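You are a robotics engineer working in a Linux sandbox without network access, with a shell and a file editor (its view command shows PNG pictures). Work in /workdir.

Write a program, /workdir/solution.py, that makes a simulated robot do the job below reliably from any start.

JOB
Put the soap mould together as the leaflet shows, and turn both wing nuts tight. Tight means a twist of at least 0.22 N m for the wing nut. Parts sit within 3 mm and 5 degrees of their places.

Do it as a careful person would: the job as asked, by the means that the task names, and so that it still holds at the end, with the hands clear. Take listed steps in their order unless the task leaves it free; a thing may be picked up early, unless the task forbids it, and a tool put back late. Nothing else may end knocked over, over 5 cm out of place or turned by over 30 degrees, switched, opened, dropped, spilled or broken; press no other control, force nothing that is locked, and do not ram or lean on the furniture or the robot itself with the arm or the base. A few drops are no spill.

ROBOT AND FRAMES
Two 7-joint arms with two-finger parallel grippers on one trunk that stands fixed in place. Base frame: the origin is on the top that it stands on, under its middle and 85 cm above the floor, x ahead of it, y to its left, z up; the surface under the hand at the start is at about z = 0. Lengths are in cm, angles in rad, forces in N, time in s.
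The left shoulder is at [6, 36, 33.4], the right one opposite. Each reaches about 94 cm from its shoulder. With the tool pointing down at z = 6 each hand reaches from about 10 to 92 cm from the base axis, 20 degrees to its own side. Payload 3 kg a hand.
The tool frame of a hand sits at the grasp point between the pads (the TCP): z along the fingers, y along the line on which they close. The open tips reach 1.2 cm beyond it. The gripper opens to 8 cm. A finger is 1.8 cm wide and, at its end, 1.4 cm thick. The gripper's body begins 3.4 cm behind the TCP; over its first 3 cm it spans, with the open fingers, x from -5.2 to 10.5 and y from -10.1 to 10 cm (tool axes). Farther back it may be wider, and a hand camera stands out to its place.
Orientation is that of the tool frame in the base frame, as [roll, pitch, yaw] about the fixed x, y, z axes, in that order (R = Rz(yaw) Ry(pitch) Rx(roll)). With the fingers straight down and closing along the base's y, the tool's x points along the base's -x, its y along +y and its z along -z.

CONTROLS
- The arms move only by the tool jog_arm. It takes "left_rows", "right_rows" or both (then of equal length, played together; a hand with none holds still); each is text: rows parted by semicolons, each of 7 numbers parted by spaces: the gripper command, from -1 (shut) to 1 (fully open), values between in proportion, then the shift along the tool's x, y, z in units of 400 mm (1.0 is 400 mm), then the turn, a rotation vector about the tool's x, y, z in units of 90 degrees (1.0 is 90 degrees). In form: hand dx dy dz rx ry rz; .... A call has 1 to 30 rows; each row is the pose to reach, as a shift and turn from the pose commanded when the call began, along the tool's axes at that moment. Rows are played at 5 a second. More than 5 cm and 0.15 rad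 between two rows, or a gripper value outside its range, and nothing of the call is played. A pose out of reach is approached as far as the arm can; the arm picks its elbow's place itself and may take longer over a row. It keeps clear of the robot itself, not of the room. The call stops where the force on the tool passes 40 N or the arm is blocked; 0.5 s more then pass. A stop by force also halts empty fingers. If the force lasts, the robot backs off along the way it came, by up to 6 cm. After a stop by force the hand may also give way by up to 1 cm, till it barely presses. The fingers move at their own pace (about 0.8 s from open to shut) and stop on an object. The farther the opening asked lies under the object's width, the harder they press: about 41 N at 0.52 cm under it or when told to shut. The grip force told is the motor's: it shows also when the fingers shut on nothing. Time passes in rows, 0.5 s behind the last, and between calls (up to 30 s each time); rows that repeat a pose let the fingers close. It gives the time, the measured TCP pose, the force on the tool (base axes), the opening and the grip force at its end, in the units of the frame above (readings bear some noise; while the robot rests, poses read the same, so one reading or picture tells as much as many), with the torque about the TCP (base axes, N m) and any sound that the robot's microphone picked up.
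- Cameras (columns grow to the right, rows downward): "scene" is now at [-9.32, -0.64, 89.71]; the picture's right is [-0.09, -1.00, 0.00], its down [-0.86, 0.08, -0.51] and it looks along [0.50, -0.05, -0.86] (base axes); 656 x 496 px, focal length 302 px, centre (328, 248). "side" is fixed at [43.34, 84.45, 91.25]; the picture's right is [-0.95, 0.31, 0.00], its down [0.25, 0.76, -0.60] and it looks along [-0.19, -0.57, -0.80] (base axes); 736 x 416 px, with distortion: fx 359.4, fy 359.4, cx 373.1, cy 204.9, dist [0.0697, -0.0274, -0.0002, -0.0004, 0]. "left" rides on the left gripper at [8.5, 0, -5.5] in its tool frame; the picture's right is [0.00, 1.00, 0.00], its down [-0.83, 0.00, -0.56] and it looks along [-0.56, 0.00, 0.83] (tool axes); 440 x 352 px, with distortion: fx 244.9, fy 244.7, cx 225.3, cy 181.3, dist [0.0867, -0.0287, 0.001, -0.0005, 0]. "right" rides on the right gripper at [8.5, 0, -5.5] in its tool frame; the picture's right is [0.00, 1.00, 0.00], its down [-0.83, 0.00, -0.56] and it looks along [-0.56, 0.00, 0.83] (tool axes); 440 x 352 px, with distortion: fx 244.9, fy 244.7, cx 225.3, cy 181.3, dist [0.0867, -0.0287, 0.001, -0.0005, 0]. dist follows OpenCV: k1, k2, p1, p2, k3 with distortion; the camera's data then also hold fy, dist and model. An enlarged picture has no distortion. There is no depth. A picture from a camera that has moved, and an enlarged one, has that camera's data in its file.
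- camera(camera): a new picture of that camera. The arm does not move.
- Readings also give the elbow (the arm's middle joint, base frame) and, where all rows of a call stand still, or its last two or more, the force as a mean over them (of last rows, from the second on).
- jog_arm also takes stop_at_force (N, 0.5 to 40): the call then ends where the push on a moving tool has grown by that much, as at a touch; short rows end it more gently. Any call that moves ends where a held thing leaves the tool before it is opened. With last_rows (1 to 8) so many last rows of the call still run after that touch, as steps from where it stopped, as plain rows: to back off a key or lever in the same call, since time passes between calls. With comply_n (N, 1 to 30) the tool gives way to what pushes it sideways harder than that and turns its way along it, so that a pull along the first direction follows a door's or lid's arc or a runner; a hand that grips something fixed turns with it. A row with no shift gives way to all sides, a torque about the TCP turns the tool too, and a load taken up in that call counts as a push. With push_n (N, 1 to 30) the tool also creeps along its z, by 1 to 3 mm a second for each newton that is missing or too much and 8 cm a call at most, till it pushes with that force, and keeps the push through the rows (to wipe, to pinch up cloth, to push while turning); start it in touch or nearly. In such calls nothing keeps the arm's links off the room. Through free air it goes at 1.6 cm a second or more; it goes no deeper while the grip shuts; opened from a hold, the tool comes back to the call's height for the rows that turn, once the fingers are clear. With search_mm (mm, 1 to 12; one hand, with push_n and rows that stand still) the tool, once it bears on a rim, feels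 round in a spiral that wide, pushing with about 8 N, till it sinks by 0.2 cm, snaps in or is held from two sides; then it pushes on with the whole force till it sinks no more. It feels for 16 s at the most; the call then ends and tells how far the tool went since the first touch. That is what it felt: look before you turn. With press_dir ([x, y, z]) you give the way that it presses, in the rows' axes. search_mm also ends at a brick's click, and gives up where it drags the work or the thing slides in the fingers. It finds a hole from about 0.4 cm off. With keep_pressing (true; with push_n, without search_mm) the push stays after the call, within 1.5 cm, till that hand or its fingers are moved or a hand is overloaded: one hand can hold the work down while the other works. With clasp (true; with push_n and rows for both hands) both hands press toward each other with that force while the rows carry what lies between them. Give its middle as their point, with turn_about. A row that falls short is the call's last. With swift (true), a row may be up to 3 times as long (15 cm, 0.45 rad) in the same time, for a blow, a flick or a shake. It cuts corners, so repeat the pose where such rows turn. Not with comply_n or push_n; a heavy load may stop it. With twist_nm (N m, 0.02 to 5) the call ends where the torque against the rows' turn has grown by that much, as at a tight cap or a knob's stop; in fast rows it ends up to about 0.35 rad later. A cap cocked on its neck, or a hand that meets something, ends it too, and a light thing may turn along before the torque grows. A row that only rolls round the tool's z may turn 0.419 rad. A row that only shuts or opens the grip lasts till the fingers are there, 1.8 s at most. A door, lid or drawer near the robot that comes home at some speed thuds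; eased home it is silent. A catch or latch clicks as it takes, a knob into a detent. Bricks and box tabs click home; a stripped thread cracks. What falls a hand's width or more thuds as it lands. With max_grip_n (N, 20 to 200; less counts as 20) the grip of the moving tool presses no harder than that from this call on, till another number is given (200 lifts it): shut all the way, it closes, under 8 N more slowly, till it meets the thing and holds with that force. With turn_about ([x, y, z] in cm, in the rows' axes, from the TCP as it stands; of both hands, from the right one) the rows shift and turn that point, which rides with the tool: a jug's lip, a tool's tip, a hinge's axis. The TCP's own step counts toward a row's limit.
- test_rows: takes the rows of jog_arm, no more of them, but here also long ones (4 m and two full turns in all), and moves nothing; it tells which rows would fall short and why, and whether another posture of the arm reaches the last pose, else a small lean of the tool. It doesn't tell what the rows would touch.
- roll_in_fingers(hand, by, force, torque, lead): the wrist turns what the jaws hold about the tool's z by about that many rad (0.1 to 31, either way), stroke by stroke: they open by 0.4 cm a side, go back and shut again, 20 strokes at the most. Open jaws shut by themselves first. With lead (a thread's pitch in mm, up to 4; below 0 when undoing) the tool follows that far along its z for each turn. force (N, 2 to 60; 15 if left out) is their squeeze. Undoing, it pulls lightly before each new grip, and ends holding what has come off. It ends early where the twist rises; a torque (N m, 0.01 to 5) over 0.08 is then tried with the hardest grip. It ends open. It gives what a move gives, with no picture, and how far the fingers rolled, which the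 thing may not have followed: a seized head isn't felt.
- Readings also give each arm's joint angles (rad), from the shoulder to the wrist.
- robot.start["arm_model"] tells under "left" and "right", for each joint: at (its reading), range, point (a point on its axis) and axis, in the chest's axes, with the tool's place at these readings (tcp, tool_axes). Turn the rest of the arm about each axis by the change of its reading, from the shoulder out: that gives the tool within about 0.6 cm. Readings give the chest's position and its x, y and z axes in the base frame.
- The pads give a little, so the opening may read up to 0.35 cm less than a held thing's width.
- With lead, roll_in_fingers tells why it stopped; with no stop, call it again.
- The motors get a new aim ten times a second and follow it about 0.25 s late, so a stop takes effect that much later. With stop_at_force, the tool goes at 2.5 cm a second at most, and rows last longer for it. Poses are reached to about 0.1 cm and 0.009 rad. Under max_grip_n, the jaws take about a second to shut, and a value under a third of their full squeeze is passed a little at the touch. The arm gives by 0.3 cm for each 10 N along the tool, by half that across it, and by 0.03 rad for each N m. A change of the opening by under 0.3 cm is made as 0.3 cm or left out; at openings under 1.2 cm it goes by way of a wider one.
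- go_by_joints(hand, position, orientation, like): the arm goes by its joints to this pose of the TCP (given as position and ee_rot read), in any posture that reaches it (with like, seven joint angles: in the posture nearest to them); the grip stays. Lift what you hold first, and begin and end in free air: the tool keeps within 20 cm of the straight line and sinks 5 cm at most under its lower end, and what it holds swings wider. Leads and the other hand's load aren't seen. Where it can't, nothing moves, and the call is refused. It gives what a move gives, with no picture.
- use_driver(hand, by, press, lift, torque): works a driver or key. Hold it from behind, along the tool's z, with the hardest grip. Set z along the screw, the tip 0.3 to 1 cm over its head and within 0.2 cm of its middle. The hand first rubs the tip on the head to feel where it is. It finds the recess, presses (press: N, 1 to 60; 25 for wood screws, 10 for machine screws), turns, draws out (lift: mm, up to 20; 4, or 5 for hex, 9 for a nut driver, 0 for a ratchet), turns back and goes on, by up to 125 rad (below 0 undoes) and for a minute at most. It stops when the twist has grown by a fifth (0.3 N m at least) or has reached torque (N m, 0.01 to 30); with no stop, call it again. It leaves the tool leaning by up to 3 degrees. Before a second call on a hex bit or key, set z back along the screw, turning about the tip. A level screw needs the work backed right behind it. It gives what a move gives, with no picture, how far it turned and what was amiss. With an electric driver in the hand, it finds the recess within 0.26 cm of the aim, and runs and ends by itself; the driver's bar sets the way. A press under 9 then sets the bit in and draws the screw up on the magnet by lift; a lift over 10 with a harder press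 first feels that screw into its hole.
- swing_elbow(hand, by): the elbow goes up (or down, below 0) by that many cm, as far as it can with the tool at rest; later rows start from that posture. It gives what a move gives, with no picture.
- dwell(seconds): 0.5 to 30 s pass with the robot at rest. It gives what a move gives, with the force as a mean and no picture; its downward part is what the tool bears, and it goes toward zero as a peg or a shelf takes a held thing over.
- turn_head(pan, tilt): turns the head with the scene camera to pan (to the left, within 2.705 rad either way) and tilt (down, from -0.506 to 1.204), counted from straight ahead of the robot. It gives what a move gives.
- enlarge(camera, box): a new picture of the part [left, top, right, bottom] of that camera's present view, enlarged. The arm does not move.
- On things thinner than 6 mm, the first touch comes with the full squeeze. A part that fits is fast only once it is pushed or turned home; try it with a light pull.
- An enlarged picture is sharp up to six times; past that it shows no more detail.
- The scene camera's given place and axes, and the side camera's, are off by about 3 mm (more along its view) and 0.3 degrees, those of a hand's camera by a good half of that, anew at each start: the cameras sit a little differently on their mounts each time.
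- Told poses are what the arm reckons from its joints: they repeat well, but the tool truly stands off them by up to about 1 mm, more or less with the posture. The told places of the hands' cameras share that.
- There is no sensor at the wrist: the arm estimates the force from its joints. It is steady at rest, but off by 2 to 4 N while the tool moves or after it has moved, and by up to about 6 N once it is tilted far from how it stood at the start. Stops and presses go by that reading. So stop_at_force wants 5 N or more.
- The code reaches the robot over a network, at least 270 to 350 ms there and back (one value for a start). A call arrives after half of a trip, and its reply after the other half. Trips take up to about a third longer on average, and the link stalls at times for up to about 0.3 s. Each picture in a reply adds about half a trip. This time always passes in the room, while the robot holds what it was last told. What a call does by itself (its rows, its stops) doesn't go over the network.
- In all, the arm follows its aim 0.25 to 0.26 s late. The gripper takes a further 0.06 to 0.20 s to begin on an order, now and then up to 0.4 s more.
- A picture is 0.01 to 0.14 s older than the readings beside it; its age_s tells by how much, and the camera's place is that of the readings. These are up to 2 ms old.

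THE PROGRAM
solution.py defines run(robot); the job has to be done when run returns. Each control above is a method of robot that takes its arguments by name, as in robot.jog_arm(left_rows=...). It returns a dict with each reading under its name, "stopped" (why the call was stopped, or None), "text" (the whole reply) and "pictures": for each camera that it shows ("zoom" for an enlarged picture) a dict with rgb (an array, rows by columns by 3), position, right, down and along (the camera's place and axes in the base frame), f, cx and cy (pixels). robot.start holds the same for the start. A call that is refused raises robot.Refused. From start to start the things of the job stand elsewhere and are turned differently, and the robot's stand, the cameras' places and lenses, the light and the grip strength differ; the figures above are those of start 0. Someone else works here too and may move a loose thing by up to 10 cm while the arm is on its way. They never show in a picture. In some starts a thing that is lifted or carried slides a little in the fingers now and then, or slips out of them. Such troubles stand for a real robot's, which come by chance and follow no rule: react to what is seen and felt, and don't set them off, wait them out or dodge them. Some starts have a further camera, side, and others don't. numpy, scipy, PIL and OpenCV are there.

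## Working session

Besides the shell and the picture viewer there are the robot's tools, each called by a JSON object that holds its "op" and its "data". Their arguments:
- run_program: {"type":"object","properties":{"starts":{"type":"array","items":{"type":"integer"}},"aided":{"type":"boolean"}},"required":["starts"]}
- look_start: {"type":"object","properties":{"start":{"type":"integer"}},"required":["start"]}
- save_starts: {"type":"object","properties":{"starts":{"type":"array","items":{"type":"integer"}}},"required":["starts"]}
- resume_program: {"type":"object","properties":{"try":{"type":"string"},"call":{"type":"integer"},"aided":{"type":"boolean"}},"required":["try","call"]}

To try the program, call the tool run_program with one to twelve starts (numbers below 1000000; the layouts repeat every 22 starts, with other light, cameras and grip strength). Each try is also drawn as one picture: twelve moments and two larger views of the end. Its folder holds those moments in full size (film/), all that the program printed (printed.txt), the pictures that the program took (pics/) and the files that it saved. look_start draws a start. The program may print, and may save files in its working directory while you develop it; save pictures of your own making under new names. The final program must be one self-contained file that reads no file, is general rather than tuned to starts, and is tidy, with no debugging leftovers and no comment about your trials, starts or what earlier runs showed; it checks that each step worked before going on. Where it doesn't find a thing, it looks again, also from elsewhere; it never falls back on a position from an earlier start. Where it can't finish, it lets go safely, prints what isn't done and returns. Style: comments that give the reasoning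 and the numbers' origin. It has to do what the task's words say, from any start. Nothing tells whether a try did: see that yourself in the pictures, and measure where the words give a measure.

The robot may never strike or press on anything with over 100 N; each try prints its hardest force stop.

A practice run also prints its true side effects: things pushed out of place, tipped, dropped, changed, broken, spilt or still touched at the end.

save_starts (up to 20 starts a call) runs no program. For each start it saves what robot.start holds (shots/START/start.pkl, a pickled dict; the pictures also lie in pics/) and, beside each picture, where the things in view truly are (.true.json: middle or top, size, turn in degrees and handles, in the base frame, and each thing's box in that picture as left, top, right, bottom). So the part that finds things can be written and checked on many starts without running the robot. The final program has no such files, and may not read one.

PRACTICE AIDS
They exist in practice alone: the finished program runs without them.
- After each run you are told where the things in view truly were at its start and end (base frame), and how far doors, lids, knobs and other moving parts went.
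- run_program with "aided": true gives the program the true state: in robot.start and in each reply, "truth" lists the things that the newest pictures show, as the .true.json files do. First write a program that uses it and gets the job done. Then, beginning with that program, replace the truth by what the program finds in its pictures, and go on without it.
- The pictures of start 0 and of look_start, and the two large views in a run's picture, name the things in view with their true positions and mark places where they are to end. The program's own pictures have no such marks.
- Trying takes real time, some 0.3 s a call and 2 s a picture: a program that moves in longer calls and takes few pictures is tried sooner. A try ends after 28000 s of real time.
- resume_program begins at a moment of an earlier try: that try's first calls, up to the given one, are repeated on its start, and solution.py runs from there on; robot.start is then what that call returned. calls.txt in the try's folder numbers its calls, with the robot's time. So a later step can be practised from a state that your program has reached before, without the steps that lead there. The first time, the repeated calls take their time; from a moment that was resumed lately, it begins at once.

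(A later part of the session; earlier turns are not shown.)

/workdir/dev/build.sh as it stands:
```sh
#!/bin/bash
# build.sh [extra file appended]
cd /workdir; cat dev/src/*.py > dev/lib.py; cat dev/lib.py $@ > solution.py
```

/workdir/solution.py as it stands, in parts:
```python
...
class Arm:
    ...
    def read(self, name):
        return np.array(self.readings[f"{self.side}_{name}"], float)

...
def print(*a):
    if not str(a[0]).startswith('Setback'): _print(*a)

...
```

{"op": "run_program", "data": {"starts": [205,206,209,210]}}

```text
start 205: the program ran to its end; ended at 1101 s after 595 calls; force stops 0; side effects: none; picture: runs/059_start205/film.png
truly, at the start (base frame, cm): mould side middle [33.3, 23.8, 3.7], turned 0.0 degrees; mould side middle [33.3, 16.0, 3.7], turned 0.0 degrees; long divider middle [33.3, 19.9, 3.7], turned 0.0 degrees; mould end middle [35.3, -18.7, 3.4], turned 0.0 degrees; mould end middle [24.5, -29.7, 3.1], turned 94.0 degrees; cross divider middle [35.3, -24.9, 3.4], turned 0.0 degrees; cross divider middle [35.3, -27.6, 3.4], turned 0.0 degrees; cross divider middle [35.3, -30.3, 3.4], turned 0.0 degrees; clamp block middle [23.1, 8.2, 3.6], turned -90.0 degrees; clamp block middle [16.5, -24.8, 1.3], turned 100.0 degrees; wing nut middle [23.1, -8.0, 2.0], turned -90.0 degrees; wing nut middle [24.2, -17.2, 1.7], turned -136.0 degrees; sprayer pump handle middle [63.0, 2.0, 24.1], slid to 0.0 (shut 0.0, open 9.0); sprayer trigger button middle [63.0, -3.8, 21.0], slid to -0.0 (shut 0.0, open 0.4); stain spray trigger middle [50.3, 15.3, 18.3], turned to -0.0 degrees (shut 0.0, open 18.0); grater drum middle [38.0, -43.0, 13.5], turned to 0.0 degrees (shut 0.0, open 360.0)
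truly, at the end (base frame, cm): mould side middle [31.0, -1.9, 4.6], turned 90.0 degrees; mould side middle [42.6, -2.0, 4.6], turned -90.0 degrees; long divider middle [36.7, -1.9, 4.6], turned 90.0 degrees; mould end middle [36.9, 6.9, 4.9], turned 180.0 degrees; mould end middle [36.7, -10.7, 4.9], turned 179.0 degrees; cross divider middle [36.8, -2.0, 4.9], turned 0.0 degrees; cross divider middle [36.7, -6.2, 4.9], turned 0.0 degrees; cross divider middle [36.8, 2.2, 4.9], turned 0.0 degrees; clamp block middle [36.9, 8.8, 5.4], turned 89.0 degrees; clamp block middle [36.7, -12.7, 5.4], turned -90.0 degrees; wing nut middle [36.8, 9.5, 9.1], turned -82.0 degrees; wing nut middle [36.7, -13.3, 9.1], turned -61.0 degrees; water pitcher middle [28.6, 74.0, 8.5], turned -125.0 degrees; detergent pump middle [64.0, 73.0, 22.9], slid to -0.0 (shut 0.0, open 1.3)
truly, parts that move: sprayer pump handle slides from 0 (shut) to 90 (open) mm: 0 at the start, 0 to 0 on the way, 0 at the end; sprayer trigger button slides from 0 (shut) to 4 (open) mm: -0 at the start, -0 to -0 on the way, -0 at the end; stain spray trigger turns from 0 (shut) to 18 (open) degrees: -0 at the start, -0 to -0 on the way, -0 at the end; grater drum turns from 0 (shut) to 360 (open) degrees: 0 at the start, 0 to 0 on the way, 0 at the end; soap flaker crank turns from 0 (shut) to 360 (open) degrees: 0 at the start, 0 to 0 on the way, 0 at the end; flake drawer slides from 0 (shut) to 80 (open) mm: 0 at the start, 0 to 0 on the way, 0 at the end; hand-crank washer lid turns from 0 (shut) to 100 (open) degrees: -0 at the start, -0 to -0 on the way, -0 at the end; detergent pump slides from 0 (shut) to 13 (open) mm: -0 at the start, -0 to -0 on the way, -0 at the end
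The mould is together and both wing nuts are tight.
calls 594 t 1101.3 cpu 86 MB 298

start 206: the program ran to its end; ended at 980 s after 506 calls; force stops 0; side effects: none; picture: runs/059_start206/film.png
truly, at the start (base frame, cm): mould side middle [33.3, 28.8, 3.7], turned 0.0 degrees; mould side middle [33.3, 21.0, 3.7], turned 0.0 degrees; long divider middle [33.3, 24.9, 3.7], turned 0.0 degrees; mould end middle [35.3, -13.7, 3.4], turned 0.0 degrees; mould end middle [35.3, -17.0, 3.4], turned 0.0 degrees; cross divider middle [35.3, -19.9, 3.4], turned 0.0 degrees; cross divider middle [35.3, -22.6, 3.4], turned 0.0 degrees; cross divider middle [35.3, -25.3, 3.4], turned 0.0 degrees; clamp block middle [20.7, -16.9, 3.6], turned 175.0 degrees; clamp block middle [23.1, 5.2, 3.6], turned -90.0 degrees; wing nut middle [23.1, -3.0, 2.0], turned -90.0 degrees; wing nut middle [22.0, -25.0, 1.7], turned 78.0 degrees; stain spray trigger middle [50.3, 20.3, 18.3], turned to -0.0 degrees (shut 0.0, open 18.0); stain spray middle [53.5, 20.8, 11.8], turned -170.0 degrees; sprayer trigger button middle [63.0, 1.2, 21.0], slid to -0.0 (shut 0.0, open 0.4); pressure sprayer middle [63.0, 6.3, 10.5], turned 90.0 degrees
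truly, at the end (base frame, cm): mould side middle [30.8, 3.1, 4.6], turned 90.0 degrees; mould side middle [42.4, 3.1, 4.6], turned -90.0 degrees; long divider middle [36.6, 3.1, 4.6], turned 90.0 degrees; mould end middle [36.6, 12.0, 4.9], turned 0.0 degrees; mould end middle [36.6, -5.7, 4.9], turned 0.0 degrees; cross divider middle [36.6, 3.1, 4.9], turned 0.0 degrees; cross divider middle [36.7, 7.3, 4.9], turned 0.0 degrees; cross divider middle [36.7, -1.1, 4.9], turned 180.0 degrees; clamp block middle [36.6, 13.9, 5.4], turned 90.0 degrees; clamp block middle [36.6, -7.6, 5.4], turned -90.0 degrees; wing nut middle [36.6, 14.5, 9.1], turned 37.0 degrees; wing nut middle [36.6, -8.3, 9.1], turned -18.0 degrees; water pitcher middle [28.6, 79.0, 8.5], turned -125.0 degrees; detergent pump middle [64.0, 78.0, 22.9], slid to -0.0 (shut 0.0, open 1.3); softener pump middle [64.0, 64.0, 22.9], slid to -0.0 (shut 0.0, open 1.3); hand-crank washer lid middle [52.8, 105.0, 24.0], turned to -0.0 degrees (shut 0.0, open 100.0)
truly, parts that move: stain spray trigger turns from 0 (shut) to 18 (open) degrees: -0 at the start, -0 to -0 on the way, -0 at the end; sprayer trigger button slides from 0 (shut) to 4 (open) mm: -0 at the start, -0 to -0 on the way, -0 at the end; grater drum turns from 0 (shut) to 360 (open) degrees: 0 at the start, 0 to 0 on the way, 0 at the end; soap flaker crank turns from 0 (shut) to 360 (open) degrees: 0 at the start, 0 to 0 on the way, 0 at the end; flake drawer slides from 0 (shut) to 80 (open) mm: 0 at the start, 0 to 0 on the way, 0 at the end; softener pump slides from 0 (shut) to 13 (open) mm: -0 at the start, -0 to -0 on the way, -0 at the end; detergent pump slides from 0 (shut) to 13 (open) mm: -0 at the start, -0 to -0 on the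 way, -0 at the end; hand-crank washer lid turns from 0 (shut) to 100 (open) degrees: -0 at the start, -0 to -0 on the way, -0 at the end
The mould is together and both wing nuts are tight.
calls 506 t 979.4 cpu 61 MB 300

start 209: the program ran to its end; ended at 1008 s after 528 calls; force stops 0; side effects: none; picture: runs/059_start209/film.png
truly, at the start (base frame, cm): mould side middle [33.3, 28.8, 3.7], turned 0.0 degrees; mould side middle [33.3, 21.0, 3.7], turned 0.0 degrees; long divider middle [33.3, 24.9, 3.7], turned 0.0 degrees; mould end middle [35.3, -13.7, 3.4], turned 0.0 degrees; mould end middle [35.3, -17.0, 3.4], turned 0.0 degrees; cross divider middle [35.3, -19.9, 3.4], turned 0.0 degrees; cross divider middle [35.3, -22.6, 3.4], turned 0.0 degrees; cross divider middle [35.3, -25.3, 3.4], turned 0.0 degrees; clamp block middle [23.1, 13.2, 3.6], turned -90.0 degrees; clamp block middle [23.1, 5.2, 3.6], turned -90.0 degrees; wing nut middle [23.5, -11.1, 1.7], turned -111.0 degrees; wing nut middle [21.9, -17.2, 1.7], turned 77.0 degrees; stain spray trigger middle [50.3, 20.3, 18.3], turned to -0.0 degrees (shut 0.0, open 18.0); stain spray middle [53.5, 20.8, 11.8], turned -170.0 degrees; shutter crank middle [70.1, -23.0, 38.4], turned to 0.0 degrees (shut 0.0, open 360.0); sprayer pump handle middle [63.0, 7.0, 24.1], slid to 0.0 (shut 0.0, open 9.0)
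truly, at the end (base frame, cm): mould side middle [30.8, 3.3, 4.6], turned 89.0 degrees; mould side middle [42.4, 3.2, 4.6], turned -91.0 degrees; long divider middle [36.7, 3.2, 4.6], turned 89.0 degrees; mould end middle [36.7, 12.0, 4.9], turned 0.0 degrees; mould end middle [36.6, -5.6, 4.9], turned 0.0 degrees; cross divider middle [36.7, 3.3, 4.9], turned 0.0 degrees; cross divider middle [36.7, 7.5, 4.9], turned 0.0 degrees; cross divider middle [36.6, -1.0, 4.9], turned 180.0 degrees; clamp block middle [36.7, 13.9, 5.4], turned 89.0 degrees; clamp block middle [36.6, -7.6, 5.4], turned -90.0 degrees; wing nut middle [36.6, -8.2, 9.1], turned 175.0 degrees; wing nut middle [36.7, 14.6, 9.1], turned -106.0 degrees; water pitcher middle [28.6, 79.0, 8.5], turned -125.0 degrees; soap mould leaflet middle [47.4, 52.8, 13.3], turned -90.0 degrees; scrubbing brush middle [27.0, 62.0, 1.9], turned -70.0 degrees
truly, parts that move: stain spray trigger turns from 0 (shut) to 18 (open) degrees: -0 at the start, -0 to -0 on the way, -0 at the end; shutter crank turns from 0 (shut) to 360 (open) degrees: 0 at the start, 0 to 0 on the way, 0 at the end; sprayer pump handle slides from 0 (shut) to 90 (open) mm: 0 at the start, 0 to 0 on the way, 0 at the end; sprayer trigger button slides from 0 (shut) to 4 (open) mm: -0 at the start, -0 to -0 on the way, -0 at the end; soap flaker crank turns from 0 (shut) to 360 (open) degrees: 0 at the start, 0 to 0 on the way, 0 at the end; flake drawer slides from 0 (shut) to 80 (open) mm: 0 at the start, 0 to 0 on the way, 0 at the end
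The mould is together and both wing nuts are tight.
calls 528 t 1007.3 cpu 86 MB 295

start 210: the program ran to its end; ended at 1151 s after 601 calls; force stops 0; side effects: none; picture: runs/059_start210/film.png
truly, at the start (base frame, cm): mould side middle [28.3, 23.8, 3.7], turned 0.0 degrees; mould side middle [28.3, 16.0, 3.7], turned 0.0 degrees; long divider middle [28.3, 19.9, 3.7], turned 0.0 degrees; mould end middle [19.5, -24.5, 3.1], turned 87.0 degrees; mould end middle [30.3, -22.0, 3.4], turned 0.0 degrees; cross divider middle [30.3, -24.9, 3.4], turned 0.0 degrees; cross divider middle [30.3, -27.6, 3.4], turned 0.0 degrees; cross divider middle [30.3, -30.3, 3.4], turned 0.0 degrees; clamp block middle [18.1, 8.2, 3.6], turned -90.0 degrees; clamp block middle [18.1, 0.2, 3.6], turned -90.0 degrees; wing nut middle [20.9, -12.6, 1.7], turned -71.0 degrees; wing nut middle [15.2, -13.4, 1.7], turned 158.0 degrees; sprayer pump handle middle [58.0, 2.0, 24.1], slid to 0.0 (shut 0.0, open 9.0); sprayer trigger button middle [58.0, -3.8, 21.0], slid to -0.0 (shut 0.0, open 0.4); stain spray trigger middle [45.3, 15.3, 18.3], turned to -0.0 degrees (shut 0.0, open 18.0); grater drum middle [33.0, -43.0, 13.5], turned to 0.0 degrees (shut 0.0, open 360.0)
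truly, at the end (base frame, cm): mould side middle [26.0, -1.8, 4.6], turned -90.0 degrees; mould side middle [37.6, -1.9, 4.6], turned 90.0 degrees; long divider middle [31.8, -1.9, 4.6], turned 90.0 degrees; mould end middle [31.8, -10.7, 4.9], turned 0.0 degrees; mould end middle [31.9, 7.0, 4.9], turned 180.0 degrees; cross divider middle [31.8, -1.9, 4.9], turned 0.0 degrees; cross divider middle [31.8, 2.3, 4.9], turned -1.0 degrees; cross divider middle [31.8, -6.1, 4.9], turned 180.0 degrees; clamp block middle [31.8, 8.9, 5.4], turned 90.0 degrees; clamp block middle [31.7, -12.6, 5.4], turned -90.0 degrees; wing nut middle [31.6, -13.2, 9.1], turned -51.0 degrees; wing nut middle [31.8, 9.6, 9.1], turned 133.0 degrees; detergent pump middle [59.0, 73.0, 22.9], slid to -0.0 (shut 0.0, open 1.3); hand-crank washer lid middle [47.8, 100.0, 24.0], turned to -0.0 degrees (shut 0.0, open 100.0); water pitcher middle [23.6, 74.0, 8.5], turned -125.0 degrees; softener pump middle [59.0, 59.0, 22.9], slid to -0.0 (shut 0.0, open 1.3)
truly, parts that move: sprayer pump handle slides from 0 (shut) to 90 (open) mm: 0 at the start, 0 to 0 on the way, 0 at the end; sprayer trigger button slides from 0 (shut) to 4 (open) mm: -0 at the start, -0 to -0 on the way, -0 at the end; stain spray trigger turns from 0 (shut) to 18 (open) degrees: -0 at the start, -0 to -0 on the way, -0 at the end; grater drum turns from 0 (shut) to 360 (open) degrees: 0 at the start, 0 to 0 on the way, 0 at the end; soap flaker crank turns from 0 (shut) to 360 (open) degrees: 0 at the start, 0 to 0 on the way, 0 at the end; softener pump slides from 0 (shut) to 13 (open) mm: -0 at the start, -0 to -0 on the way, -0 at the end; detergent pump slides from 0 (shut) to 13 (open) mm: -0 at the start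, -0 to -0 on the way, -0 at the end; hand-crank washer lid turns from 0 (shut) to 100 (open) degrees: -0 at the start, -0 to -0 on the way, -0 at the end
The mould is together and both wing nuts are tight.
calls 601 t 1151.1 cpu 90 MB 299
```

```bash
cd /workdir; for s in 205 206 209 210; do echo "== $s"; grep -E "SETBACK|INSPECT" runs/059_start$s/log.txt | cut -c1-260; grep -B9 -A4 -E "SETBACK the wing nut is not in" runs/059_start$s/log.txt | grep -E "take |\. jog|SETBACK|recognise ->" | cut -c1-200; done
```

```text
== 205
 190  326.1 recover SETBACK the left arm was stopped on its way: stopped (left hand): the held thing left the tool; the commanded pose is now the measured one
 201  346.3 recover SETBACK the cross divider was not found by the fingers
 235  404.1 recover SETBACK the cross divider is not in the fingers
 592 1095.1 INSPECT side 0.70/0.05 side 0.77/0.02 long  0.86/0.03 long  0.79/0.04 side 0.75/0.13 side 0.71/0.02 end 0.43/0.06 end 0.70/0.06 cross 0.80/0.05 cross 0.91/0.03 cross 0.81/0.10 cross 0.83/0.09 end 0.64/0.04 end 0.67/0.02 clamp 0.35/0.08 clamp 0.67/0
== 206
 373  703.3 recover SETBACK the wing nut is not in the fingers
 505  974.4 INSPECT side 0.67/0.02 side 0.63/0.06 long  0.75/0.03 long  0.79/0.06 side 0.68/0.11 side 0.68/0.08 end 0.41/0.13 end 0.52/0.13 end 0.58/0.04 end 0.59/0.05 cross 0.79/0.06 cross 0.80/0.05 cross 0.75/0.04 cross 0.76/0.04 cross 0.78/0.07 cross 0.79/0
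 366  666.1   take left wing nut c13.0 at[0.15 0.54 2.53] w4.05 tilt 0->61 from [-15.83 -28.21   1.76] r[ 90.  -16.   77.6] to [-13.52 -21.     1.36] r[30.  -0.  89.7]
 367  688.5     . jog l [36.72 14.7  13.08] F [ 0.6 -0.5 -0.8] M [ 0.02 -0.01  0.01] w 4.83   
 370  696.7     . jog l [ 23.59 -25.57   4.81] F [ 0.6  0.  -0.4] M [ 0.08 -0.19  0.11] w 4.83 {'stop_at_force': 8}  
 371  698.6     . jog l [ 23.54 -25.55   2.86] F [ 1.3  0.3 -1.4] M [0.11 0.   0.05] w 4.83 {'stop_at_force': 8}  
 372  701.5     . jog l [ 23.55 -25.54   2.16] F [0.3 1.9 3.2] M [ 0.18 -0.07  0.15] w 4.86 {'stop_at_force': 14}  
 373  703.3     . jog l [ 23.45 -25.66   2.2 ] F [ 1.  -1.8  3.1] M [ 0.09  0.02 -0.02] w 0.71   
 373  703.3 recover SETBACK the wing nut is not in the fingers
 374  705.2   . jog l [ 23.44 -25.66   2.2 ] F [ 1.3  0.1 -0.8] M [ 0.14  0.02 -0.03] w 1.53   
 375  707.2   . jog l [ 23.58 -25.52  15.01] F [ 0.7  1.2 -1.1] M [-0.12 -0.16 -0.02] w 1.53   
== 209
 399  748.3 recover SETBACK the wing nut is not in the fingers
 527 1003.1 INSPECT side 0.73/0.03 side 0.74/0.05 long  0.83/0.02 long  0.83/0.02 side 0.72/0.02 side 0.74/0.05 end 0.69/0.03 end 0.60/0.06 end 0.64/0.03 end 0.68/0.05 cross 0.92/0.03 cross 0.83/0.01 cross 0.86/0.04 cross 0.80/0.04 cross 0.83/0.04 cross 0.83/0
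 391  724.2   take left wing nut c11.3 at[0.21 0.73 1.78] w4.05 tilt 30->-30 from [-12.15 -14.38   1.73] r[  90.   -16.  -110.7] to [-12.48 -21.     1.33] r[ 29.   -7.9 -76.1]
 392  734.5     . jog l [36.58 14.79 13.17] F [-2.   3.2  0. ] M [-0.04 -0.17 -0.17] w 4.9   
 396  741.5     . jog l [ 22.87 -10.46   4.9 ] F [-0.3  1.7  2.9] M [ 0.08  0.15 -0.15] w 4.9 {'stop_at_force': 8}  
 397  743.3     . jog l [ 22.87 -10.42   3.12] F [0.8 1.6 1.3] M [-0.01  0.14 -0.16] w 4.9 {'stop_at_force': 8}  
 398  746.4     . jog l [ 22.84 -10.46   2.38] F [0.6 4.4 7.5] M [-0.19  0.19 -0.29] w 4.86 {'stop_at_force': 14}  
 399  748.3     . jog l [ 22.59 -10.6    2.7 ] F [-4.1  2.2 14.9] M [ 0.33  0.07 -0.2 ] w 2.48   
 399  748.3 recover SETBACK the wing nut is not in the fingers
 400  750.7   . jog l [ 22.57 -10.57   2.7 ] F [-0.2  3.   1.8] M [-0.04  0.11 -0.26] w 3.26   
 401  752.1   . jog l [ 22.84 -10.48   6.21] F [-1.1  1.2  1.8] M [ 0.06 -0.02 -0.3 ] w 3.26   
== 210
  51  102.0 recover SETBACK the side is not in the fingers
 201  354.7 recover SETBACK the left arm was stopped on its way: stopped (left hand): the held thing left the tool; the commanded pose is now the measured one
 236  418.4 recover SETBACK the cross divider is not in the fingers
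 599 1144.8 INSPECT long  0.80/0.01 long  0.84/0.05 side 0.71/0.08 side 0.74/0.07 end 0.35/0.05 end 0.50/0.13 cross 0.84/0.07 cross 0.82/0.07 end 0.70/0.06 end 0.70/0.06 clamp 0.33/0.09 clamp 0.67/0.06 side 0.72/0.05 side 0.75/0.06 cross 0.82/0.05 cross 0.81/0
```

```bash
cd /workdir && dev/build.sh && awk 'length>120' solution.py | wc -l && python - <<'EOF'
import ast,re
s=open('/workdir/solution.py').read(); t=ast.parse(s)
names={n.name for n in ast.walk(t) if isinstance(n,(ast.FunctionDef,ast.ClassDef))}|{x.id for n in t.body if isinstance(n,ast.Assign) for tg in n.targets for x in ast.walk(tg) if isinstance(x,ast.Name)}
print('unused:',[n for n in names if len(re.findall(r'\b'+n+r'\b',s))<2]); print('open(' in s, 'truth' in s)
EOF
diff dev/solution_058.py solution.py; cp solution.py dev/solution_060.py; rm -rf dev/src_bak_060; cp -r dev/src dev/src_bak_060
```

```text
0
unused: []
False False
667c667
<     return turns_of(kind, ups[np.abs(ups[:, 0]) < 0.4] if SHAPES[kind].size > 10 else ups)
---
>     return turns_of(kind, ups[np.abs(ups[:, 0]) < 0.6] if SHAPES[kind].size > 10 else ups)
718a719,721
>     if kind in ("side", "end"):
>         # The base and its cleats are of much the same wood, with long edges like theirs, but have no notches.
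>         support = min(support, 0.2 + cross_support(SHAPES[kind], where, pictures, hiders))
724,726c727,729
< def recognise(kind, pictures, point, bench):
<     """The pose near a point that best fits close pictures from different sides, and how well."""
<     shape, turns, hiders = SHAPES[kind], likely_turns(kind, resting=False), bench.hiders()
---
> def locate(kind, pictures, turns, point, bench):
>     """For each turn, where near a point a part's middle best fits pictures from different sides, and a score."""
>     shape = SHAPES[kind]
734c737,748
<     score = scores.mean(0) - 0.1 * (np.linalg.norm(square @ (middles - eyes), axis=(2, 3)).max(0) + np.maximum(0, sunk))
---
>     apart = np.linalg.norm(square @ (middles - eyes), axis=(2, 3)).max(0)
>     return middles[:, :, 0], turns, scores.mean(0) - 0.1 * (apart + np.maximum(0, sunk))
> 
> 
> def recognise(part, pictures, bench):
>     """The pose near its last known one in which a part best fits close pictures, and how well."""
>     kind, shape, hiders = part.kind, part.shape, bench.hiders()
>     # A board that falls on the mould tips off it, and ends up lower and to one side of where it struck.
>     lower = part.middle - 3 * Z
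>     points = [point for point in (lower, *around(lower, 3)) if point[2] > -1.5] if part.is_board else [part.middle]
>     middles, turns, scores = map(np.concatenate, zip(*[
>         locate(kind, pictures, likely_turns(kind, resting=False), point, bench) for point in points]))
737,739c751
<         """The base is of the sides' wood and has long edges like theirs: only ends and notches tell them apart."""
<         where, support = verify(kind, centred @ pose(-shape.middle), pictures, hiders)
<         return where, support * (kind != "side" or cross_support(shape, where, pictures, hiders) > 0.33)
---
>         return verify(kind, centred @ pose(-shape.middle), pictures, hiders)
745c757
<     fits = []
---
>     fits = [verify(kind, part.pose, pictures, hiders)]
747,751c759,765
<         best = score.argmax()
<         fits.append(fit_from(pose(middles[best, :, 0], turns[best])))
<         score[(turns * turns[best]).sum((1, 2)) > 1 + 2 * np.cos(12 * DEG)] = -1
<     best = max(fits, key=evidence)[0] @ pose(shape.middle)
<     fits += [fit_from(best @ turn(axis, np.pi)) for axis in (X, Y)]
---
>         best = scores.argmax()
>         fits.append(fit_from(pose(middles[best], turns[best])))
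>         scores[(turns * turns[best]).sum((1, 2)) > 1 + 2 * np.cos(12 * DEG)] = -1
>     # Its long edges fit as well where it is a little off along them, or the other way up.
>     for moves in ((shift(0.5), shift(-0.5)), (turn(X, np.pi), turn(Y, np.pi))):
>         best = max(fits, key=evidence)[0] @ pose(shape.middle)
>         fits += [fit_from(best @ move) for move in moves]
2157c2171
<             where, support = recognise(part.kind, pictures, part.middle, bench)
---
>             where, support = recognise(part, pictures, bench)
```

{"op": "run_program", "data": {"starts": [211,212,213,214,215,216,217,218]}}

```text
start 211: the program ran to its end; ended at 1134 s after 583 calls; force stops 0; side effects: none; picture: runs/060_start211/film.png
truly, at the start (base frame, cm): mould side middle [33.3, 18.8, 3.7], turned 0.0 degrees; mould side middle [33.3, 11.0, 3.7], turned 0.0 degrees; long divider middle [33.3, 14.9, 3.7], turned 0.0 degrees; mould end middle [35.3, -23.7, 3.4], turned 0.0 degrees; mould end middle [18.8, -26.8, 3.0], turned -6.0 degrees; cross divider middle [35.3, -29.9, 3.4], turned 0.0 degrees; cross divider middle [35.3, -32.6, 3.4], turned 0.0 degrees; cross divider middle [35.3, -35.3, 3.4], turned 0.0 degrees; clamp block middle [23.1, 3.2, 3.6], turned -90.0 degrees; clamp block middle [23.1, -4.8, 3.6], turned -90.0 degrees; wing nut middle [22.1, -19.9, 1.7], turned -158.0 degrees; wing nut middle [25.0, -33.7, 1.7], turned 96.0 degrees; sprayer pump handle middle [63.0, -3.0, 24.1], slid to 0.0 (shut 0.0, open 9.0); sprayer trigger button middle [63.0, -8.8, 21.0], slid to -0.0 (shut 0.0, open 0.4); shutter crank middle [70.1, -33.0, 38.4], turned to 0.0 degrees (shut 0.0, open 360.0); battery charger plug middle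 [75.7, -29.0, 14.0], turned -90.0 degrees
truly, at the end (base frame, cm): mould side middle [30.8, -6.8, 4.6], turned -90.0 degrees; mould side middle [42.4, -6.9, 4.6], turned -90.0 degrees; long divider middle [36.6, -6.8, 4.6], turned 90.0 degrees; mould end middle [36.6, 2.0, 4.9], turned -1.0 degrees; mould end middle [36.5, -15.6, 4.9], turned 0.0 degrees; cross divider middle [36.6, -6.8, 4.9], turned -1.0 degrees; cross divider middle [36.6, -2.6, 4.9], turned 0.0 degrees; cross divider middle [36.6, -11.0, 4.9], turned 0.0 degrees; clamp block middle [36.6, -17.6, 5.4], turned -90.0 degrees; clamp block middle [36.8, 3.9, 5.4], turned 89.0 degrees; wing nut middle [36.8, 4.6, 9.1], turned -84.0 degrees; wing nut middle [36.6, -18.2, 9.1], turned 57.0 degrees; hand-crank washer lid middle [52.8, 95.0, 24.0], turned to -0.0 degrees (shut 0.0, open 100.0); water pitcher middle [28.6, 69.0, 8.5], turned -125.0 degrees; detergent pump middle [64.0, 68.0, 22.9], slid to -0.0 (shut 0.0, open 1.3); grater drum middle [38.0, -48.0, 13.5], turned to 0.0 degrees (shut 0.0, open 360.0)
truly, parts that move: sprayer pump handle slides from 0 (shut) to 90 (open) mm: 0 at the start, 0 to 0 on the way, 0 at the end; sprayer trigger button slides from 0 (shut) to 4 (open) mm: -0 at the start, -0 to -0 on the way, -0 at the end; shutter crank turns from 0 (shut) to 360 (open) degrees: 0 at the start, 0 to 0 on the way, 0 at the end; stain spray trigger turns from 0 (shut) to 18 (open) degrees: -0 at the start, -0 to -0 on the way, -0 at the end; soap flaker crank turns from 0 (shut) to 360 (open) degrees: 0 at the start, 0 to 0 on the way, 0 at the end; grater drum turns from 0 (shut) to 360 (open) degrees: 0 at the start, 0 to 0 on the way, 0 at the end; softener pump slides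 from 0 (shut) to 13 (open) mm: -0 at the start, -0 to -0 on the way, -0 at the end; hand-crank washer lid turns from 0 (shut) to 100 (open) degrees: -0 at the start, -0 to -0 on the way, -0 at the end
Setback: the cross divider is not in the fingers
Setback: the wing nut is not in the fingers
The mould is together and both wing nuts are tight.

start 212: the program ran to its end; ended at 1091 s after 543 calls; force stops 0; side effects: none; picture: runs/060_start212/film.png
truly, at the start (base frame, cm): mould side middle [33.3, 23.8, 3.7], turned 0.0 degrees; mould side middle [33.3, 16.0, 3.7], turned 0.0 degrees; long divider middle [33.3, 19.9, 3.7], turned 0.0 degrees; mould end middle [35.3, -18.7, 3.4], turned 0.0 degrees; mould end middle [35.3, -22.0, 3.4], turned 0.0 degrees; cross divider middle [35.3, -24.9, 3.4], turned 0.0 degrees; cross divider middle [35.3, -27.6, 3.4], turned 0.0 degrees; cross divider middle [35.3, -30.3, 3.4], turned 0.0 degrees; clamp block middle [23.1, 8.2, 3.6], turned -90.0 degrees; clamp block middle [23.1, 0.2, 3.6], turned -90.0 degrees; wing nut middle [18.7, -18.7, 0.8], turned -68.0 degrees; wing nut middle [24.1, -22.8, 1.7], turned -124.0 degrees; stain spray trigger middle [50.3, 15.3, 18.3], turned to -0.0 degrees (shut 0.0, open 18.0); sprayer pump handle middle [63.0, 2.0, 24.1], slid to 0.0 (shut 0.0, open 9.0); stain spray middle [53.5, 15.8, 11.8], turned -170.0 degrees; sprayer vent button middle [66.4, 2.0, 19.0], slid to -0.0 (shut 0.0, open 0.4)
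truly, at the end (base frame, cm): mould side middle [30.8, -1.9, 4.6], turned 90.0 degrees; mould side middle [42.4, -2.0, 4.6], turned -90.0 degrees; long divider middle [36.6, -2.0, 4.6], turned 90.0 degrees; mould end middle [36.6, 6.9, 4.9], turned 180.0 degrees; mould end middle [36.5, -10.8, 4.9], turned 0.0 degrees; cross divider middle [36.5, -1.9, 4.9], turned 0.0 degrees; cross divider middle [36.6, 2.2, 4.9], turned 0.0 degrees; cross divider middle [36.6, -6.1, 4.9], turned 180.0 degrees; clamp block middle [36.6, 8.8, 5.4], turned 90.0 degrees; clamp block middle [36.6, -12.6, 5.4], turned -90.0 degrees; wing nut middle [36.6, -13.3, 9.1], turned -94.0 degrees; wing nut middle [36.7, 9.5, 9.1], turned 96.0 degrees; water pitcher middle [28.6, 74.0, 8.5], turned -125.0 degrees; hand-crank washer lid middle [52.8, 100.0, 24.0], turned to -0.0 degrees (shut 0.0, open 100.0); detergent pump middle [64.0, 73.0, 22.9], slid to -0.0 (shut 0.0, open 1.3); softener pump middle [64.0, 59.0, 22.9], slid to -0.0 (shut 0.0, open 1.3)
truly, parts that move: stain spray trigger turns from 0 (shut) to 18 (open) degrees: -0 at the start, -0 to -0 on the way, -0 at the end; sprayer pump handle slides from 0 (shut) to 90 (open) mm: 0 at the start, 0 to 0 on the way, 0 at the end; sprayer vent button slides from 0 (shut) to 4 (open) mm: -0 at the start, -0 to -0 on the way, -0 at the end; grater drum turns from 0 (shut) to 360 (open) degrees: 0 at the start, 0 to 0 on the way, 0 at the end; sprayer trigger button slides from 0 (shut) to 4 (open) mm: -0 at the start, -0 to -0 on the way, -0 at the end; soap flaker crank turns from 0 (shut) to 360 (open) degrees: 0 at the start, 0 to 0 on the way, 0 at the end; flake drawer slides from 0 (shut) to 80 (open) mm: 0 at the start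, 0 to 0 on the way, 0 at the end; softener pump slides from 0 (shut) to 13 (open) mm: -0 at the start, -0 to -0 on the way, -0 at the end
The mould is together and both wing nuts are tight.

start 213: the program ran to its end; ended at 1095 s after 564 calls; force stops 0; side effects: none; picture: runs/060_start213/film.png
truly, at the start (base frame, cm): mould side middle [28.3, 28.8, 3.7], turned 0.0 degrees; mould side middle [28.3, 21.0, 3.7], turned 0.0 degrees; long divider middle [28.3, 24.9, 3.7], turned 0.0 degrees; mould end middle [30.3, -13.7, 3.4], turned 0.0 degrees; mould end middle [30.3, -17.0, 3.4], turned 0.0 degrees; cross divider middle [30.3, -19.9, 3.4], turned 0.0 degrees; cross divider middle [30.3, -22.6, 3.4], turned 0.0 degrees; cross divider middle [30.3, -25.3, 3.4], turned 0.0 degrees; clamp block middle [18.1, 13.1, 3.6], turned -90.0 degrees; clamp block middle [20.4, -8.9, 3.6], turned 82.0 degrees; wing nut middle [18.3, -24.1, 1.7], turned 43.0 degrees; wing nut middle [14.3, -19.0, 0.8], turned 52.0 degrees; sprayer pump handle middle [58.0, 7.0, 24.1], slid to 0.0 (shut 0.0, open 9.0); stain spray trigger middle [45.3, 20.3, 18.3], turned to -0.0 degrees (shut 0.0, open 18.0); stain spray middle [48.5, 20.8, 11.8], turned -170.0 degrees; sprayer trigger button middle [58.0, 1.2, 21.0], slid to -0.0 (shut 0.0, open 0.4)
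truly, at the end (base frame, cm): mould side middle [25.8, 3.1, 4.6], turned 90.0 degrees; mould side middle [37.4, 3.0, 4.6], turned -90.0 degrees; long divider middle [31.6, 3.1, 4.6], turned 90.0 degrees; mould end middle [31.6, 11.9, 4.9], turned 179.0 degrees; mould end middle [31.5, -5.8, 4.9], turned 0.0 degrees; cross divider middle [31.6, 3.0, 4.9], turned -1.0 degrees; cross divider middle [31.6, 7.3, 4.9], turned 180.0 degrees; cross divider middle [31.5, -1.2, 4.9], turned 180.0 degrees; clamp block middle [31.7, 13.8, 5.4], turned 90.0 degrees; clamp block middle [31.5, -7.7, 5.4], turned -91.0 degrees; wing nut middle [31.8, 14.5, 9.1], turned -130.0 degrees; wing nut middle [31.6, -8.3, 9.1], turned -52.0 degrees; softener pump middle [59.0, 64.0, 22.9], slid to -0.0 (shut 0.0, open 1.3); water pitcher middle [23.6, 79.0, 8.5], turned -125.0 degrees; soap mould leaflet middle [42.4, 52.8, 13.3], turned -90.0 degrees; dosing cup middle [51.0, 78.0, 3.0], turned -90.0 degrees
truly, parts that move: sprayer pump handle slides from 0 (shut) to 90 (open) mm: 0 at the start, 0 to 0 on the way, 0 at the end; stain spray trigger turns from 0 (shut) to 18 (open) degrees: -0 at the start, -0 to -0 on the way, -0 at the end; sprayer trigger button slides from 0 (shut) to 4 (open) mm: -0 at the start, -0 to -0 on the way, -0 at the end; soap flaker crank turns from 0 (shut) to 360 (open) degrees: 0 at the start, 0 to 0 on the way, 0 at the end; flake drawer slides from 0 (shut) to 80 (open) mm: 0 at the start, 0 to 0 on the way, 0 at the end; softener pump slides from 0 (shut) to 13 (open) mm: -0 at the start, -0 to -0 on the way, -0 at the end
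The mould is together and both wing nuts are tight.

start 214: the program ran to its end; ended at 1166 s after 596 calls; force stops 0; side effects: none; picture: runs/060_start214/film.png
truly, at the start (base frame, cm): mould side middle [28.3, 28.8, 3.7], turned 0.0 degrees; mould side middle [28.3, 21.0, 3.7], turned 0.0 degrees; long divider middle [28.3, 24.9, 3.7], turned 0.0 degrees; mould end middle [30.3, -13.7, 3.4], turned 0.0 degrees; mould end middle [30.3, -17.0, 3.4], turned 0.0 degrees; cross divider middle [30.3, -19.9, 3.4], turned 0.0 degrees; cross divider middle [30.3, -22.6, 3.4], turned 0.0 degrees; cross divider middle [30.3, -25.3, 3.4], turned 0.0 degrees; clamp block middle [18.1, 13.2, 3.6], turned -90.0 degrees; clamp block middle [18.1, 5.2, 3.6], turned -90.0 degrees; wing nut middle [14.5, -7.6, 1.0], turned 82.0 degrees; wing nut middle [18.9, -27.0, 1.7], turned -15.0 degrees; shutter crank middle [65.1, -23.0, 38.4], turned to 0.0 degrees (shut 0.0, open 360.0); sprayer trigger button middle [58.0, 1.2, 21.0], slid to -0.0 (shut 0.0, open 0.4); stain spray trigger middle [45.3, 20.3, 18.3], turned to -0.0 degrees (shut 0.0, open 18.0); sprayer pump handle middle [58.0, 7.0, 24.1], slid to 0.0 (shut 0.0, open 9.0)
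truly, at the end (base frame, cm): mould side middle [25.8, 3.1, 4.6], turned 90.0 degrees; mould side middle [37.4, 3.1, 4.6], turned -90.0 degrees; long divider middle [31.6, 3.1, 4.6], turned 90.0 degrees; mould end middle [31.6, 11.9, 4.9], turned -180.0 degrees; mould end middle [31.5, -5.7, 4.9], turned 0.0 degrees; cross divider middle [31.7, 3.1, 4.9], turned 0.0 degrees; cross divider middle [31.6, 7.3, 4.9], turned -180.0 degrees; cross divider middle [31.7, -1.2, 4.9], turned -180.0 degrees; clamp block middle [31.7, 13.8, 5.4], turned 90.0 degrees; clamp block middle [31.6, -7.7, 5.4], turned -90.0 degrees; wing nut middle [31.7, 14.5, 9.1], turned 73.0 degrees; wing nut middle [31.6, -8.3, 9.1], turned -104.0 degrees; water pitcher middle [23.6, 79.0, 8.5], turned -125.0 degrees; soap mould leaflet middle [42.4, 52.8, 13.3], turned -90.0 degrees; scrubbing brush middle [22.0, 62.0, 1.9], turned -70.0 degrees
truly, parts that move: shutter crank turns from 0 (shut) to 360 (open) degrees: 0 at the start, 0 to 0 on the way, 0 at the end; sprayer trigger button slides from 0 (shut) to 4 (open) mm: -0 at the start, -0 to -0 on the way, -0 at the end; stain spray trigger turns from 0 (shut) to 18 (open) degrees: -0 at the start, -0 to -0 on the way, -0 at the end; sprayer pump handle slides from 0 (shut) to 90 (open) mm: 0 at the start, 0 to 0 on the way, 0 at the end; sprayer vent button slides from 0 (shut) to 4 (open) mm: -0 at the start, -0 to -0 on the way, -0 at the end; soap flaker crank turns from 0 (shut) to 360 (open) degrees: 0 at the start, 0 to 0 on the way, 0 at the end; grater drum turns from 0 (shut) to 360 (open) degrees: 0 at the start, 0 to 0 on the way, 0 at the end; flake drawer slides from 0 (shut) to 80 (open) mm: 0 at the start, 0 to 0 on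 the way, 0 at the end
Setback: the right arm has no clear way
The mould is together and both wing nuts are tight.

start 215: the program ran to its end; ended at 1123 s after 578 calls; force stops 0; side effects: none; picture: runs/060_start215/film.png
truly, at the start (base frame, cm): mould side middle [33.3, 23.8, 3.7], turned 0.0 degrees; mould side middle [33.3, 16.0, 3.7], turned 0.0 degrees; long divider middle [33.3, 19.9, 3.7], turned 0.0 degrees; mould end middle [35.3, -18.7, 3.4], turned 0.0 degrees; mould end middle [35.3, -22.0, 3.4], turned 0.0 degrees; cross divider middle [35.3, -24.9, 3.4], turned 0.0 degrees; cross divider middle [35.3, -27.6, 3.4], turned 0.0 degrees; cross divider middle [35.3, -30.3, 3.4], turned 0.0 degrees; clamp block middle [23.1, 8.1, 3.6], turned -90.0 degrees; clamp block middle [23.1, 0.1, 3.6], turned -90.0 degrees; wing nut middle [19.1, -7.7, 0.8], turned 5.0 degrees; wing nut middle [19.2, -21.5, 1.0], turned -93.0 degrees; stain spray trigger middle [50.3, 15.3, 18.3], turned to -0.0 degrees (shut 0.0, open 18.0); sprayer pump handle middle [63.0, 2.0, 24.1], slid to 0.0 (shut 0.0, open 9.0); stain spray middle [53.5, 15.8, 11.8], turned -170.0 degrees; sprayer trigger button middle [63.0, -3.8, 21.0], slid to -0.0 (shut 0.0, open 0.4)
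truly, at the end (base frame, cm): mould side middle [30.9, -1.9, 4.6], turned 89.0 degrees; mould side middle [42.5, -2.0, 4.6], turned -91.0 degrees; long divider middle [36.7, -1.9, 4.6], turned 89.0 degrees; mould end middle [36.8, 6.9, 4.9], turned 180.0 degrees; mould end middle [36.6, -10.8, 4.9], turned 0.0 degrees; cross divider middle [36.7, -2.0, 4.9], turned 0.0 degrees; cross divider middle [36.7, 2.2, 4.9], turned -1.0 degrees; cross divider middle [36.6, -6.2, 4.9], turned 180.0 degrees; clamp block middle [36.8, 8.8, 5.4], turned 90.0 degrees; clamp block middle [36.6, -12.7, 5.4], turned -91.0 degrees; wing nut middle [36.8, 9.5, 9.1], turned 98.0 degrees; wing nut middle [36.6, -13.3, 9.1], turned 151.0 degrees; water pitcher middle [28.6, 74.0, 8.5], turned -125.0 degrees; hand-crank washer lid middle [52.8, 100.0, 24.0], turned to -0.0 degrees (shut 0.0, open 100.0); detergent pump middle [64.0, 73.0, 22.9], slid to -0.0 (shut 0.0, open 1.3); softener pump middle [64.0, 59.0, 22.9], slid to -0.0 (shut 0.0, open 1.3)
truly, parts that move: stain spray trigger turns from 0 (shut) to 18 (open) degrees: -0 at the start, -0 to -0 on the way, -0 at the end; sprayer pump handle slides from 0 (shut) to 90 (open) mm: 0 at the start, 0 to 0 on the way, 0 at the end; sprayer trigger button slides from 0 (shut) to 4 (open) mm: -0 at the start, -0 to -0 on the way, -0 at the end; shutter crank turns from 0 (shut) to 360 (open) degrees: 0 at the start, 0 to 0 on the way, 0 at the end; grater drum turns from 0 (shut) to 360 (open) degrees: 0 at the start, 0 to 0 on the way, 0 at the end; soap flaker crank turns from 0 (shut) to 360 (open) degrees: 0 at the start, 0 to 0 on the way, 0 at the end; softener pump slides from 0 (shut) to 13 (open) mm: -0 at the start,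 -0 to -0 on the way, -0 at the end; hand-crank washer lid turns from 0 (shut) to 100 (open) degrees: -0 at the start, -0 to -0 on the way, -0 at the end
The mould is together and both wing nuts are tight.

start 216: the program ran to its end; ended at 873 s after 480 calls; force stops 0; side effects: none; picture: runs/060_start216/film.png
truly, at the start (base frame, cm): mould side middle [33.3, 28.8, 3.7], turned 0.0 degrees; mould side middle [33.3, 21.0, 3.7], turned 0.0 degrees; long divider middle [33.3, 24.9, 3.7], turned 0.0 degrees; mould end middle [35.3, -13.7, 3.4], turned 0.0 degrees; mould end middle [17.2, -19.5, 0.6], turned -87.0 degrees; cross divider middle [35.3, -19.9, 3.4], turned 0.0 degrees; cross divider middle [35.3, -22.6, 3.4], turned 0.0 degrees; cross divider middle [35.3, -25.3, 3.4], turned 0.0 degrees; clamp block middle [23.1, 13.2, 3.6], turned -90.0 degrees; clamp block middle [24.8, -19.1, 3.6], turned -101.0 degrees; wing nut middle [23.1, -3.0, 2.0], turned -90.0 degrees; wing nut middle [23.1, -10.2, 2.0], turned -90.0 degrees; sprayer pump handle middle [63.0, 7.0, 24.1], slid to 0.0 (shut 0.0, open 9.0); sprayer vent button middle [66.4, 7.0, 19.0], slid to -0.0 (shut 0.0, open 0.4); sprayer trigger button middle [63.0, 1.2, 21.0], slid to -0.0 (shut 0.0, open 0.4); shutter crank middle [70.1, -23.0, 38.4], turned to 0.0 degrees (shut 0.0, open 360.0)
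truly, at the end (base frame, cm): mould side middle [30.8, 3.1, 4.6], turned 90.0 degrees; mould side middle [42.4, 3.1, 4.6], turned -90.0 degrees; long divider middle [36.6, 3.1, 4.6], turned 90.0 degrees; mould end middle [36.6, 12.0, 4.9], turned 0.0 degrees; mould end middle [36.6, -5.7, 4.9], turned 0.0 degrees; cross divider middle [36.6, 3.1, 4.9], turned 0.0 degrees; cross divider middle [36.6, 7.3, 4.9], turned 0.0 degrees; cross divider middle [36.6, -1.1, 4.9], turned -180.0 degrees; clamp block middle [36.5, 13.8, 5.4], turned 90.0 degrees; clamp block middle [36.6, -7.6, 5.4], turned -90.0 degrees; wing nut middle [36.6, -8.3, 9.1], turned -116.0 degrees; wing nut middle [36.6, 14.5, 9.1], turned -103.0 degrees; water pitcher middle [28.6, 79.0, 8.5], turned -125.0 degrees; softener pump middle [64.0, 64.0, 22.9], slid to -0.0 (shut 0.0, open 1.3); soap mould leaflet middle [47.4, 52.8, 13.3], turned -90.0 degrees; scrubbing brush middle [27.0, 62.0, 1.9], turned -70.0 degrees
truly, parts that move: sprayer pump handle slides from 0 (shut) to 90 (open) mm: 0 at the start, 0 to 0 on the way, 0 at the end; sprayer vent button slides from 0 (shut) to 4 (open) mm: -0 at the start, -0 to -0 on the way, -0 at the end; sprayer trigger button slides from 0 (shut) to 4 (open) mm: -0 at the start, -0 to -0 on the way, -0 at the end; shutter crank turns from 0 (shut) to 360 (open) degrees: 0 at the start, 0 to 0 on the way, 0 at the end; stain spray trigger turns from 0 (shut) to 18 (open) degrees: -0 at the start, -0 to -0 on the way, -0 at the end; soap flaker crank turns from 0 (shut) to 360 (open) degrees: 0 at the start, 0 to 0 on the way, 0 at the end; grater drum turns from 0 (shut) to 360 (open) degrees: 0 at the start, 0 to 0 on the way, 0 at the end; flake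 drawer slides from 0 (shut) to 80 (open) mm: 0 at the start, 0 to 0 on the way, 0 at the end
The mould is together and both wing nuts are tight.

start 217: the program ran to its end; ended at 1029 s after 538 calls; force stops 0; side effects: none; picture: runs/060_start217/film.png
truly, at the start (base frame, cm): mould side middle [33.3, 23.8, 3.7], turned 0.0 degrees; mould side middle [33.3, 16.0, 3.7], turned 0.0 degrees; long divider middle [33.3, 19.9, 3.7], turned 0.0 degrees; mould end middle [35.3, -18.7, 3.4], turned 0.0 degrees; mould end middle [35.3, -22.0, 3.4], turned 0.0 degrees; cross divider middle [35.3, -24.9, 3.4], turned 0.0 degrees; cross divider middle [35.3, -27.6, 3.4], turned 0.0 degrees; cross divider middle [35.3, -30.3, 3.4], turned 0.0 degrees; clamp block middle [23.1, 8.1, 3.6], turned -90.0 degrees; clamp block middle [23.1, 0.1, 3.6], turned -90.0 degrees; wing nut middle [19.9, -26.4, 1.7], turned -69.0 degrees; wing nut middle [20.9, -17.9, 1.7], turned 158.0 degrees; stain spray trigger middle [50.3, 15.3, 18.3], turned to -0.0 degrees (shut 0.0, open 18.0); sprayer pump handle middle [63.0, 2.0, 24.1], slid to 0.0 (shut 0.0, open 9.0); stain spray middle [53.5, 15.8, 11.8], turned -170.0 degrees; grater drum middle [38.0, -43.0, 13.5], turned to 0.0 degrees (shut 0.0, open 360.0)
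truly, at the end (base frame, cm): mould side middle [30.8, -1.7, 4.6], turned 90.0 degrees; mould side middle [42.4, -1.7, 4.6], turned -90.0 degrees; long divider middle [36.6, -1.7, 4.6], turned 90.0 degrees; mould end middle [36.7, 7.0, 4.9], turned 180.0 degrees; mould end middle [36.6, -10.6, 4.9], turned 0.0 degrees; cross divider middle [36.7, -1.8, 4.9], turned 0.0 degrees; cross divider middle [36.7, 2.4, 4.9], turned 0.0 degrees; cross divider middle [36.6, -5.9, 4.9], turned 180.0 degrees; clamp block middle [36.7, 9.0, 5.4], turned 90.0 degrees; clamp block middle [36.5, -12.5, 5.4], turned -90.0 degrees; wing nut middle [36.6, -13.2, 9.1], turned -60.0 degrees; wing nut middle [36.7, 9.6, 9.1], turned -70.0 degrees; water pitcher middle [28.6, 74.0, 8.5], turned -125.0 degrees; hand-crank washer lid middle [52.8, 100.0, 24.0], turned to -0.0 degrees (shut 0.0, open 100.0); washer crank middle [33.9, 100.0, 6.8], turned to -0.0 degrees (shut 0.0, open 360.0); grater drum middle [38.0, -43.0, 13.5], turned to 0.0 degrees (shut 0.0, open 360.0)
truly, parts that move: stain spray trigger turns from 0 (shut) to 18 (open) degrees: -0 at the start, -0 to -0 on the way, -0 at the end; sprayer pump handle slides from 0 (shut) to 90 (open) mm: 0 at the start, 0 to 0 on the way, 0 at the end; grater drum turns from 0 (shut) to 360 (open) degrees: 0 at the start, 0 to 0 on the way, 0 at the end; sprayer trigger button slides from 0 (shut) to 4 (open) mm: -0 at the start, -0 to -0 on the way, -0 at the end; soap flaker crank turns from 0 (shut) to 360 (open) degrees: 0 at the start, 0 to 0 on the way, 0 at the end; flake drawer slides from 0 (shut) to 80 (open) mm: 0 at the start, 0 to 0 on the way, 0 at the end; hand-crank washer lid turns from 0 (shut) to 100 (open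) degrees: -0 at the start, -0 to -0 on the way, -0 at the end; washer crank turns from 0 (shut) to 360 (open) degrees: -0 at the start, -0 to -0 on the way, -0 at the end
The mould is together and both wing nuts are tight.

start 218: the program ran to its end; ended at 989 s after 526 calls; force stops 0; side effects: none; picture: runs/060_start218/film.png
truly, at the start (base frame, cm): mould side middle [28.3, 33.8, 3.7], turned 0.0 degrees; mould side middle [28.3, 26.0, 3.7], turned 0.0 degrees; long divider middle [28.3, 29.9, 3.7], turned 0.0 degrees; mould end middle [30.3, -8.7, 3.4], turned 0.0 degrees; mould end middle [19.5, -18.9, 3.1], turned -82.0 degrees; cross divider middle [30.3, -14.9, 3.4], turned 0.0 degrees; cross divider middle [30.3, -17.6, 3.4], turned 0.0 degrees; cross divider middle [30.3, -20.3, 3.4], turned 0.0 degrees; clamp block middle [18.1, 18.2, 3.6], turned -90.0 degrees; clamp block middle [18.1, 10.2, 3.6], turned -90.0 degrees; wing nut middle [14.0, -16.4, 1.0], turned -156.0 degrees; wing nut middle [18.1, -5.2, 2.0], turned -90.0 degrees; shutter crank middle [65.1, -18.0, 38.4], turned to 0.0 degrees (shut 0.0, open 360.0); stain spray trigger middle [45.3, 25.3, 18.3], turned to -0.0 degrees (shut 0.0, open 18.0); sprayer pump handle middle [58.0, 12.0, 24.1], slid to 0.0 (shut 0.0, open 9.0); battery charger plug middle [70.7, -14.0, 14.0], turned -90.0 degrees
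truly, at the end (base frame, cm): mould side middle [25.8, 8.3, 4.6], turned 90.0 degrees; mould side middle [37.4, 8.3, 4.6], turned -90.0 degrees; long divider middle [31.6, 8.3, 4.6], turned 90.0 degrees; mould end middle [31.6, 17.1, 4.9], turned 0.0 degrees; mould end middle [31.7, -0.5, 4.9], turned 180.0 degrees; cross divider middle [31.7, 8.3, 4.9], turned 0.0 degrees; cross divider middle [31.7, 12.5, 4.9], turned 180.0 degrees; cross divider middle [31.7, 4.1, 4.9], turned 180.0 degrees; clamp block middle [31.6, 19.1, 5.4], turned 90.0 degrees; clamp block middle [31.6, -2.5, 5.4], turned -90.0 degrees; wing nut middle [31.6, -3.1, 9.1], turned -142.0 degrees; wing nut middle [31.7, 19.7, 9.1], turned -25.0 degrees; softener pump middle [59.0, 69.0, 22.9], slid to -0.0 (shut 0.0, open 1.3); detergent pump middle [59.0, 83.0, 22.9], slid to -0.0 (shut 0.0, open 1.3); water pitcher middle [23.6, 84.0, 8.5], turned -125.0 degrees; soap mould leaflet middle [42.4, 57.8, 13.3], turned -90.0 degrees
truly, parts that move: shutter crank turns from 0 (shut) to 360 (open) degrees: 0 at the start, 0 to 0 on the way, 0 at the end; stain spray trigger turns from 0 (shut) to 18 (open) degrees: -0 at the start, -0 to -0 on the way, -0 at the end; sprayer pump handle slides from 0 (shut) to 90 (open) mm: 0 at the start, 0 to 0 on the way, 0 at the end; sprayer vent button slides from 0 (shut) to 4 (open) mm: -0 at the start, -0 to -0 on the way, -0 at the end; sprayer trigger button slides from 0 (shut) to 4 (open) mm: -0 at the start, -0 to -0 on the way, -0 at the end; soap flaker crank turns from 0 (shut) to 360 (open) degrees: 0 at the start, 0 to 0 on the way, 0 at the end; flake drawer slides from 0 (shut) to 80 (open) mm: 0 at the start, 0 to 0 on the way, 0 at the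 end; softener pump slides from 0 (shut) to 13 (open) mm: -0 at the start, -0 to -0 on the way, -0 at the end
Setback: the wing nut is not in the fingers
The mould is together and both wing nuts are tight.
```

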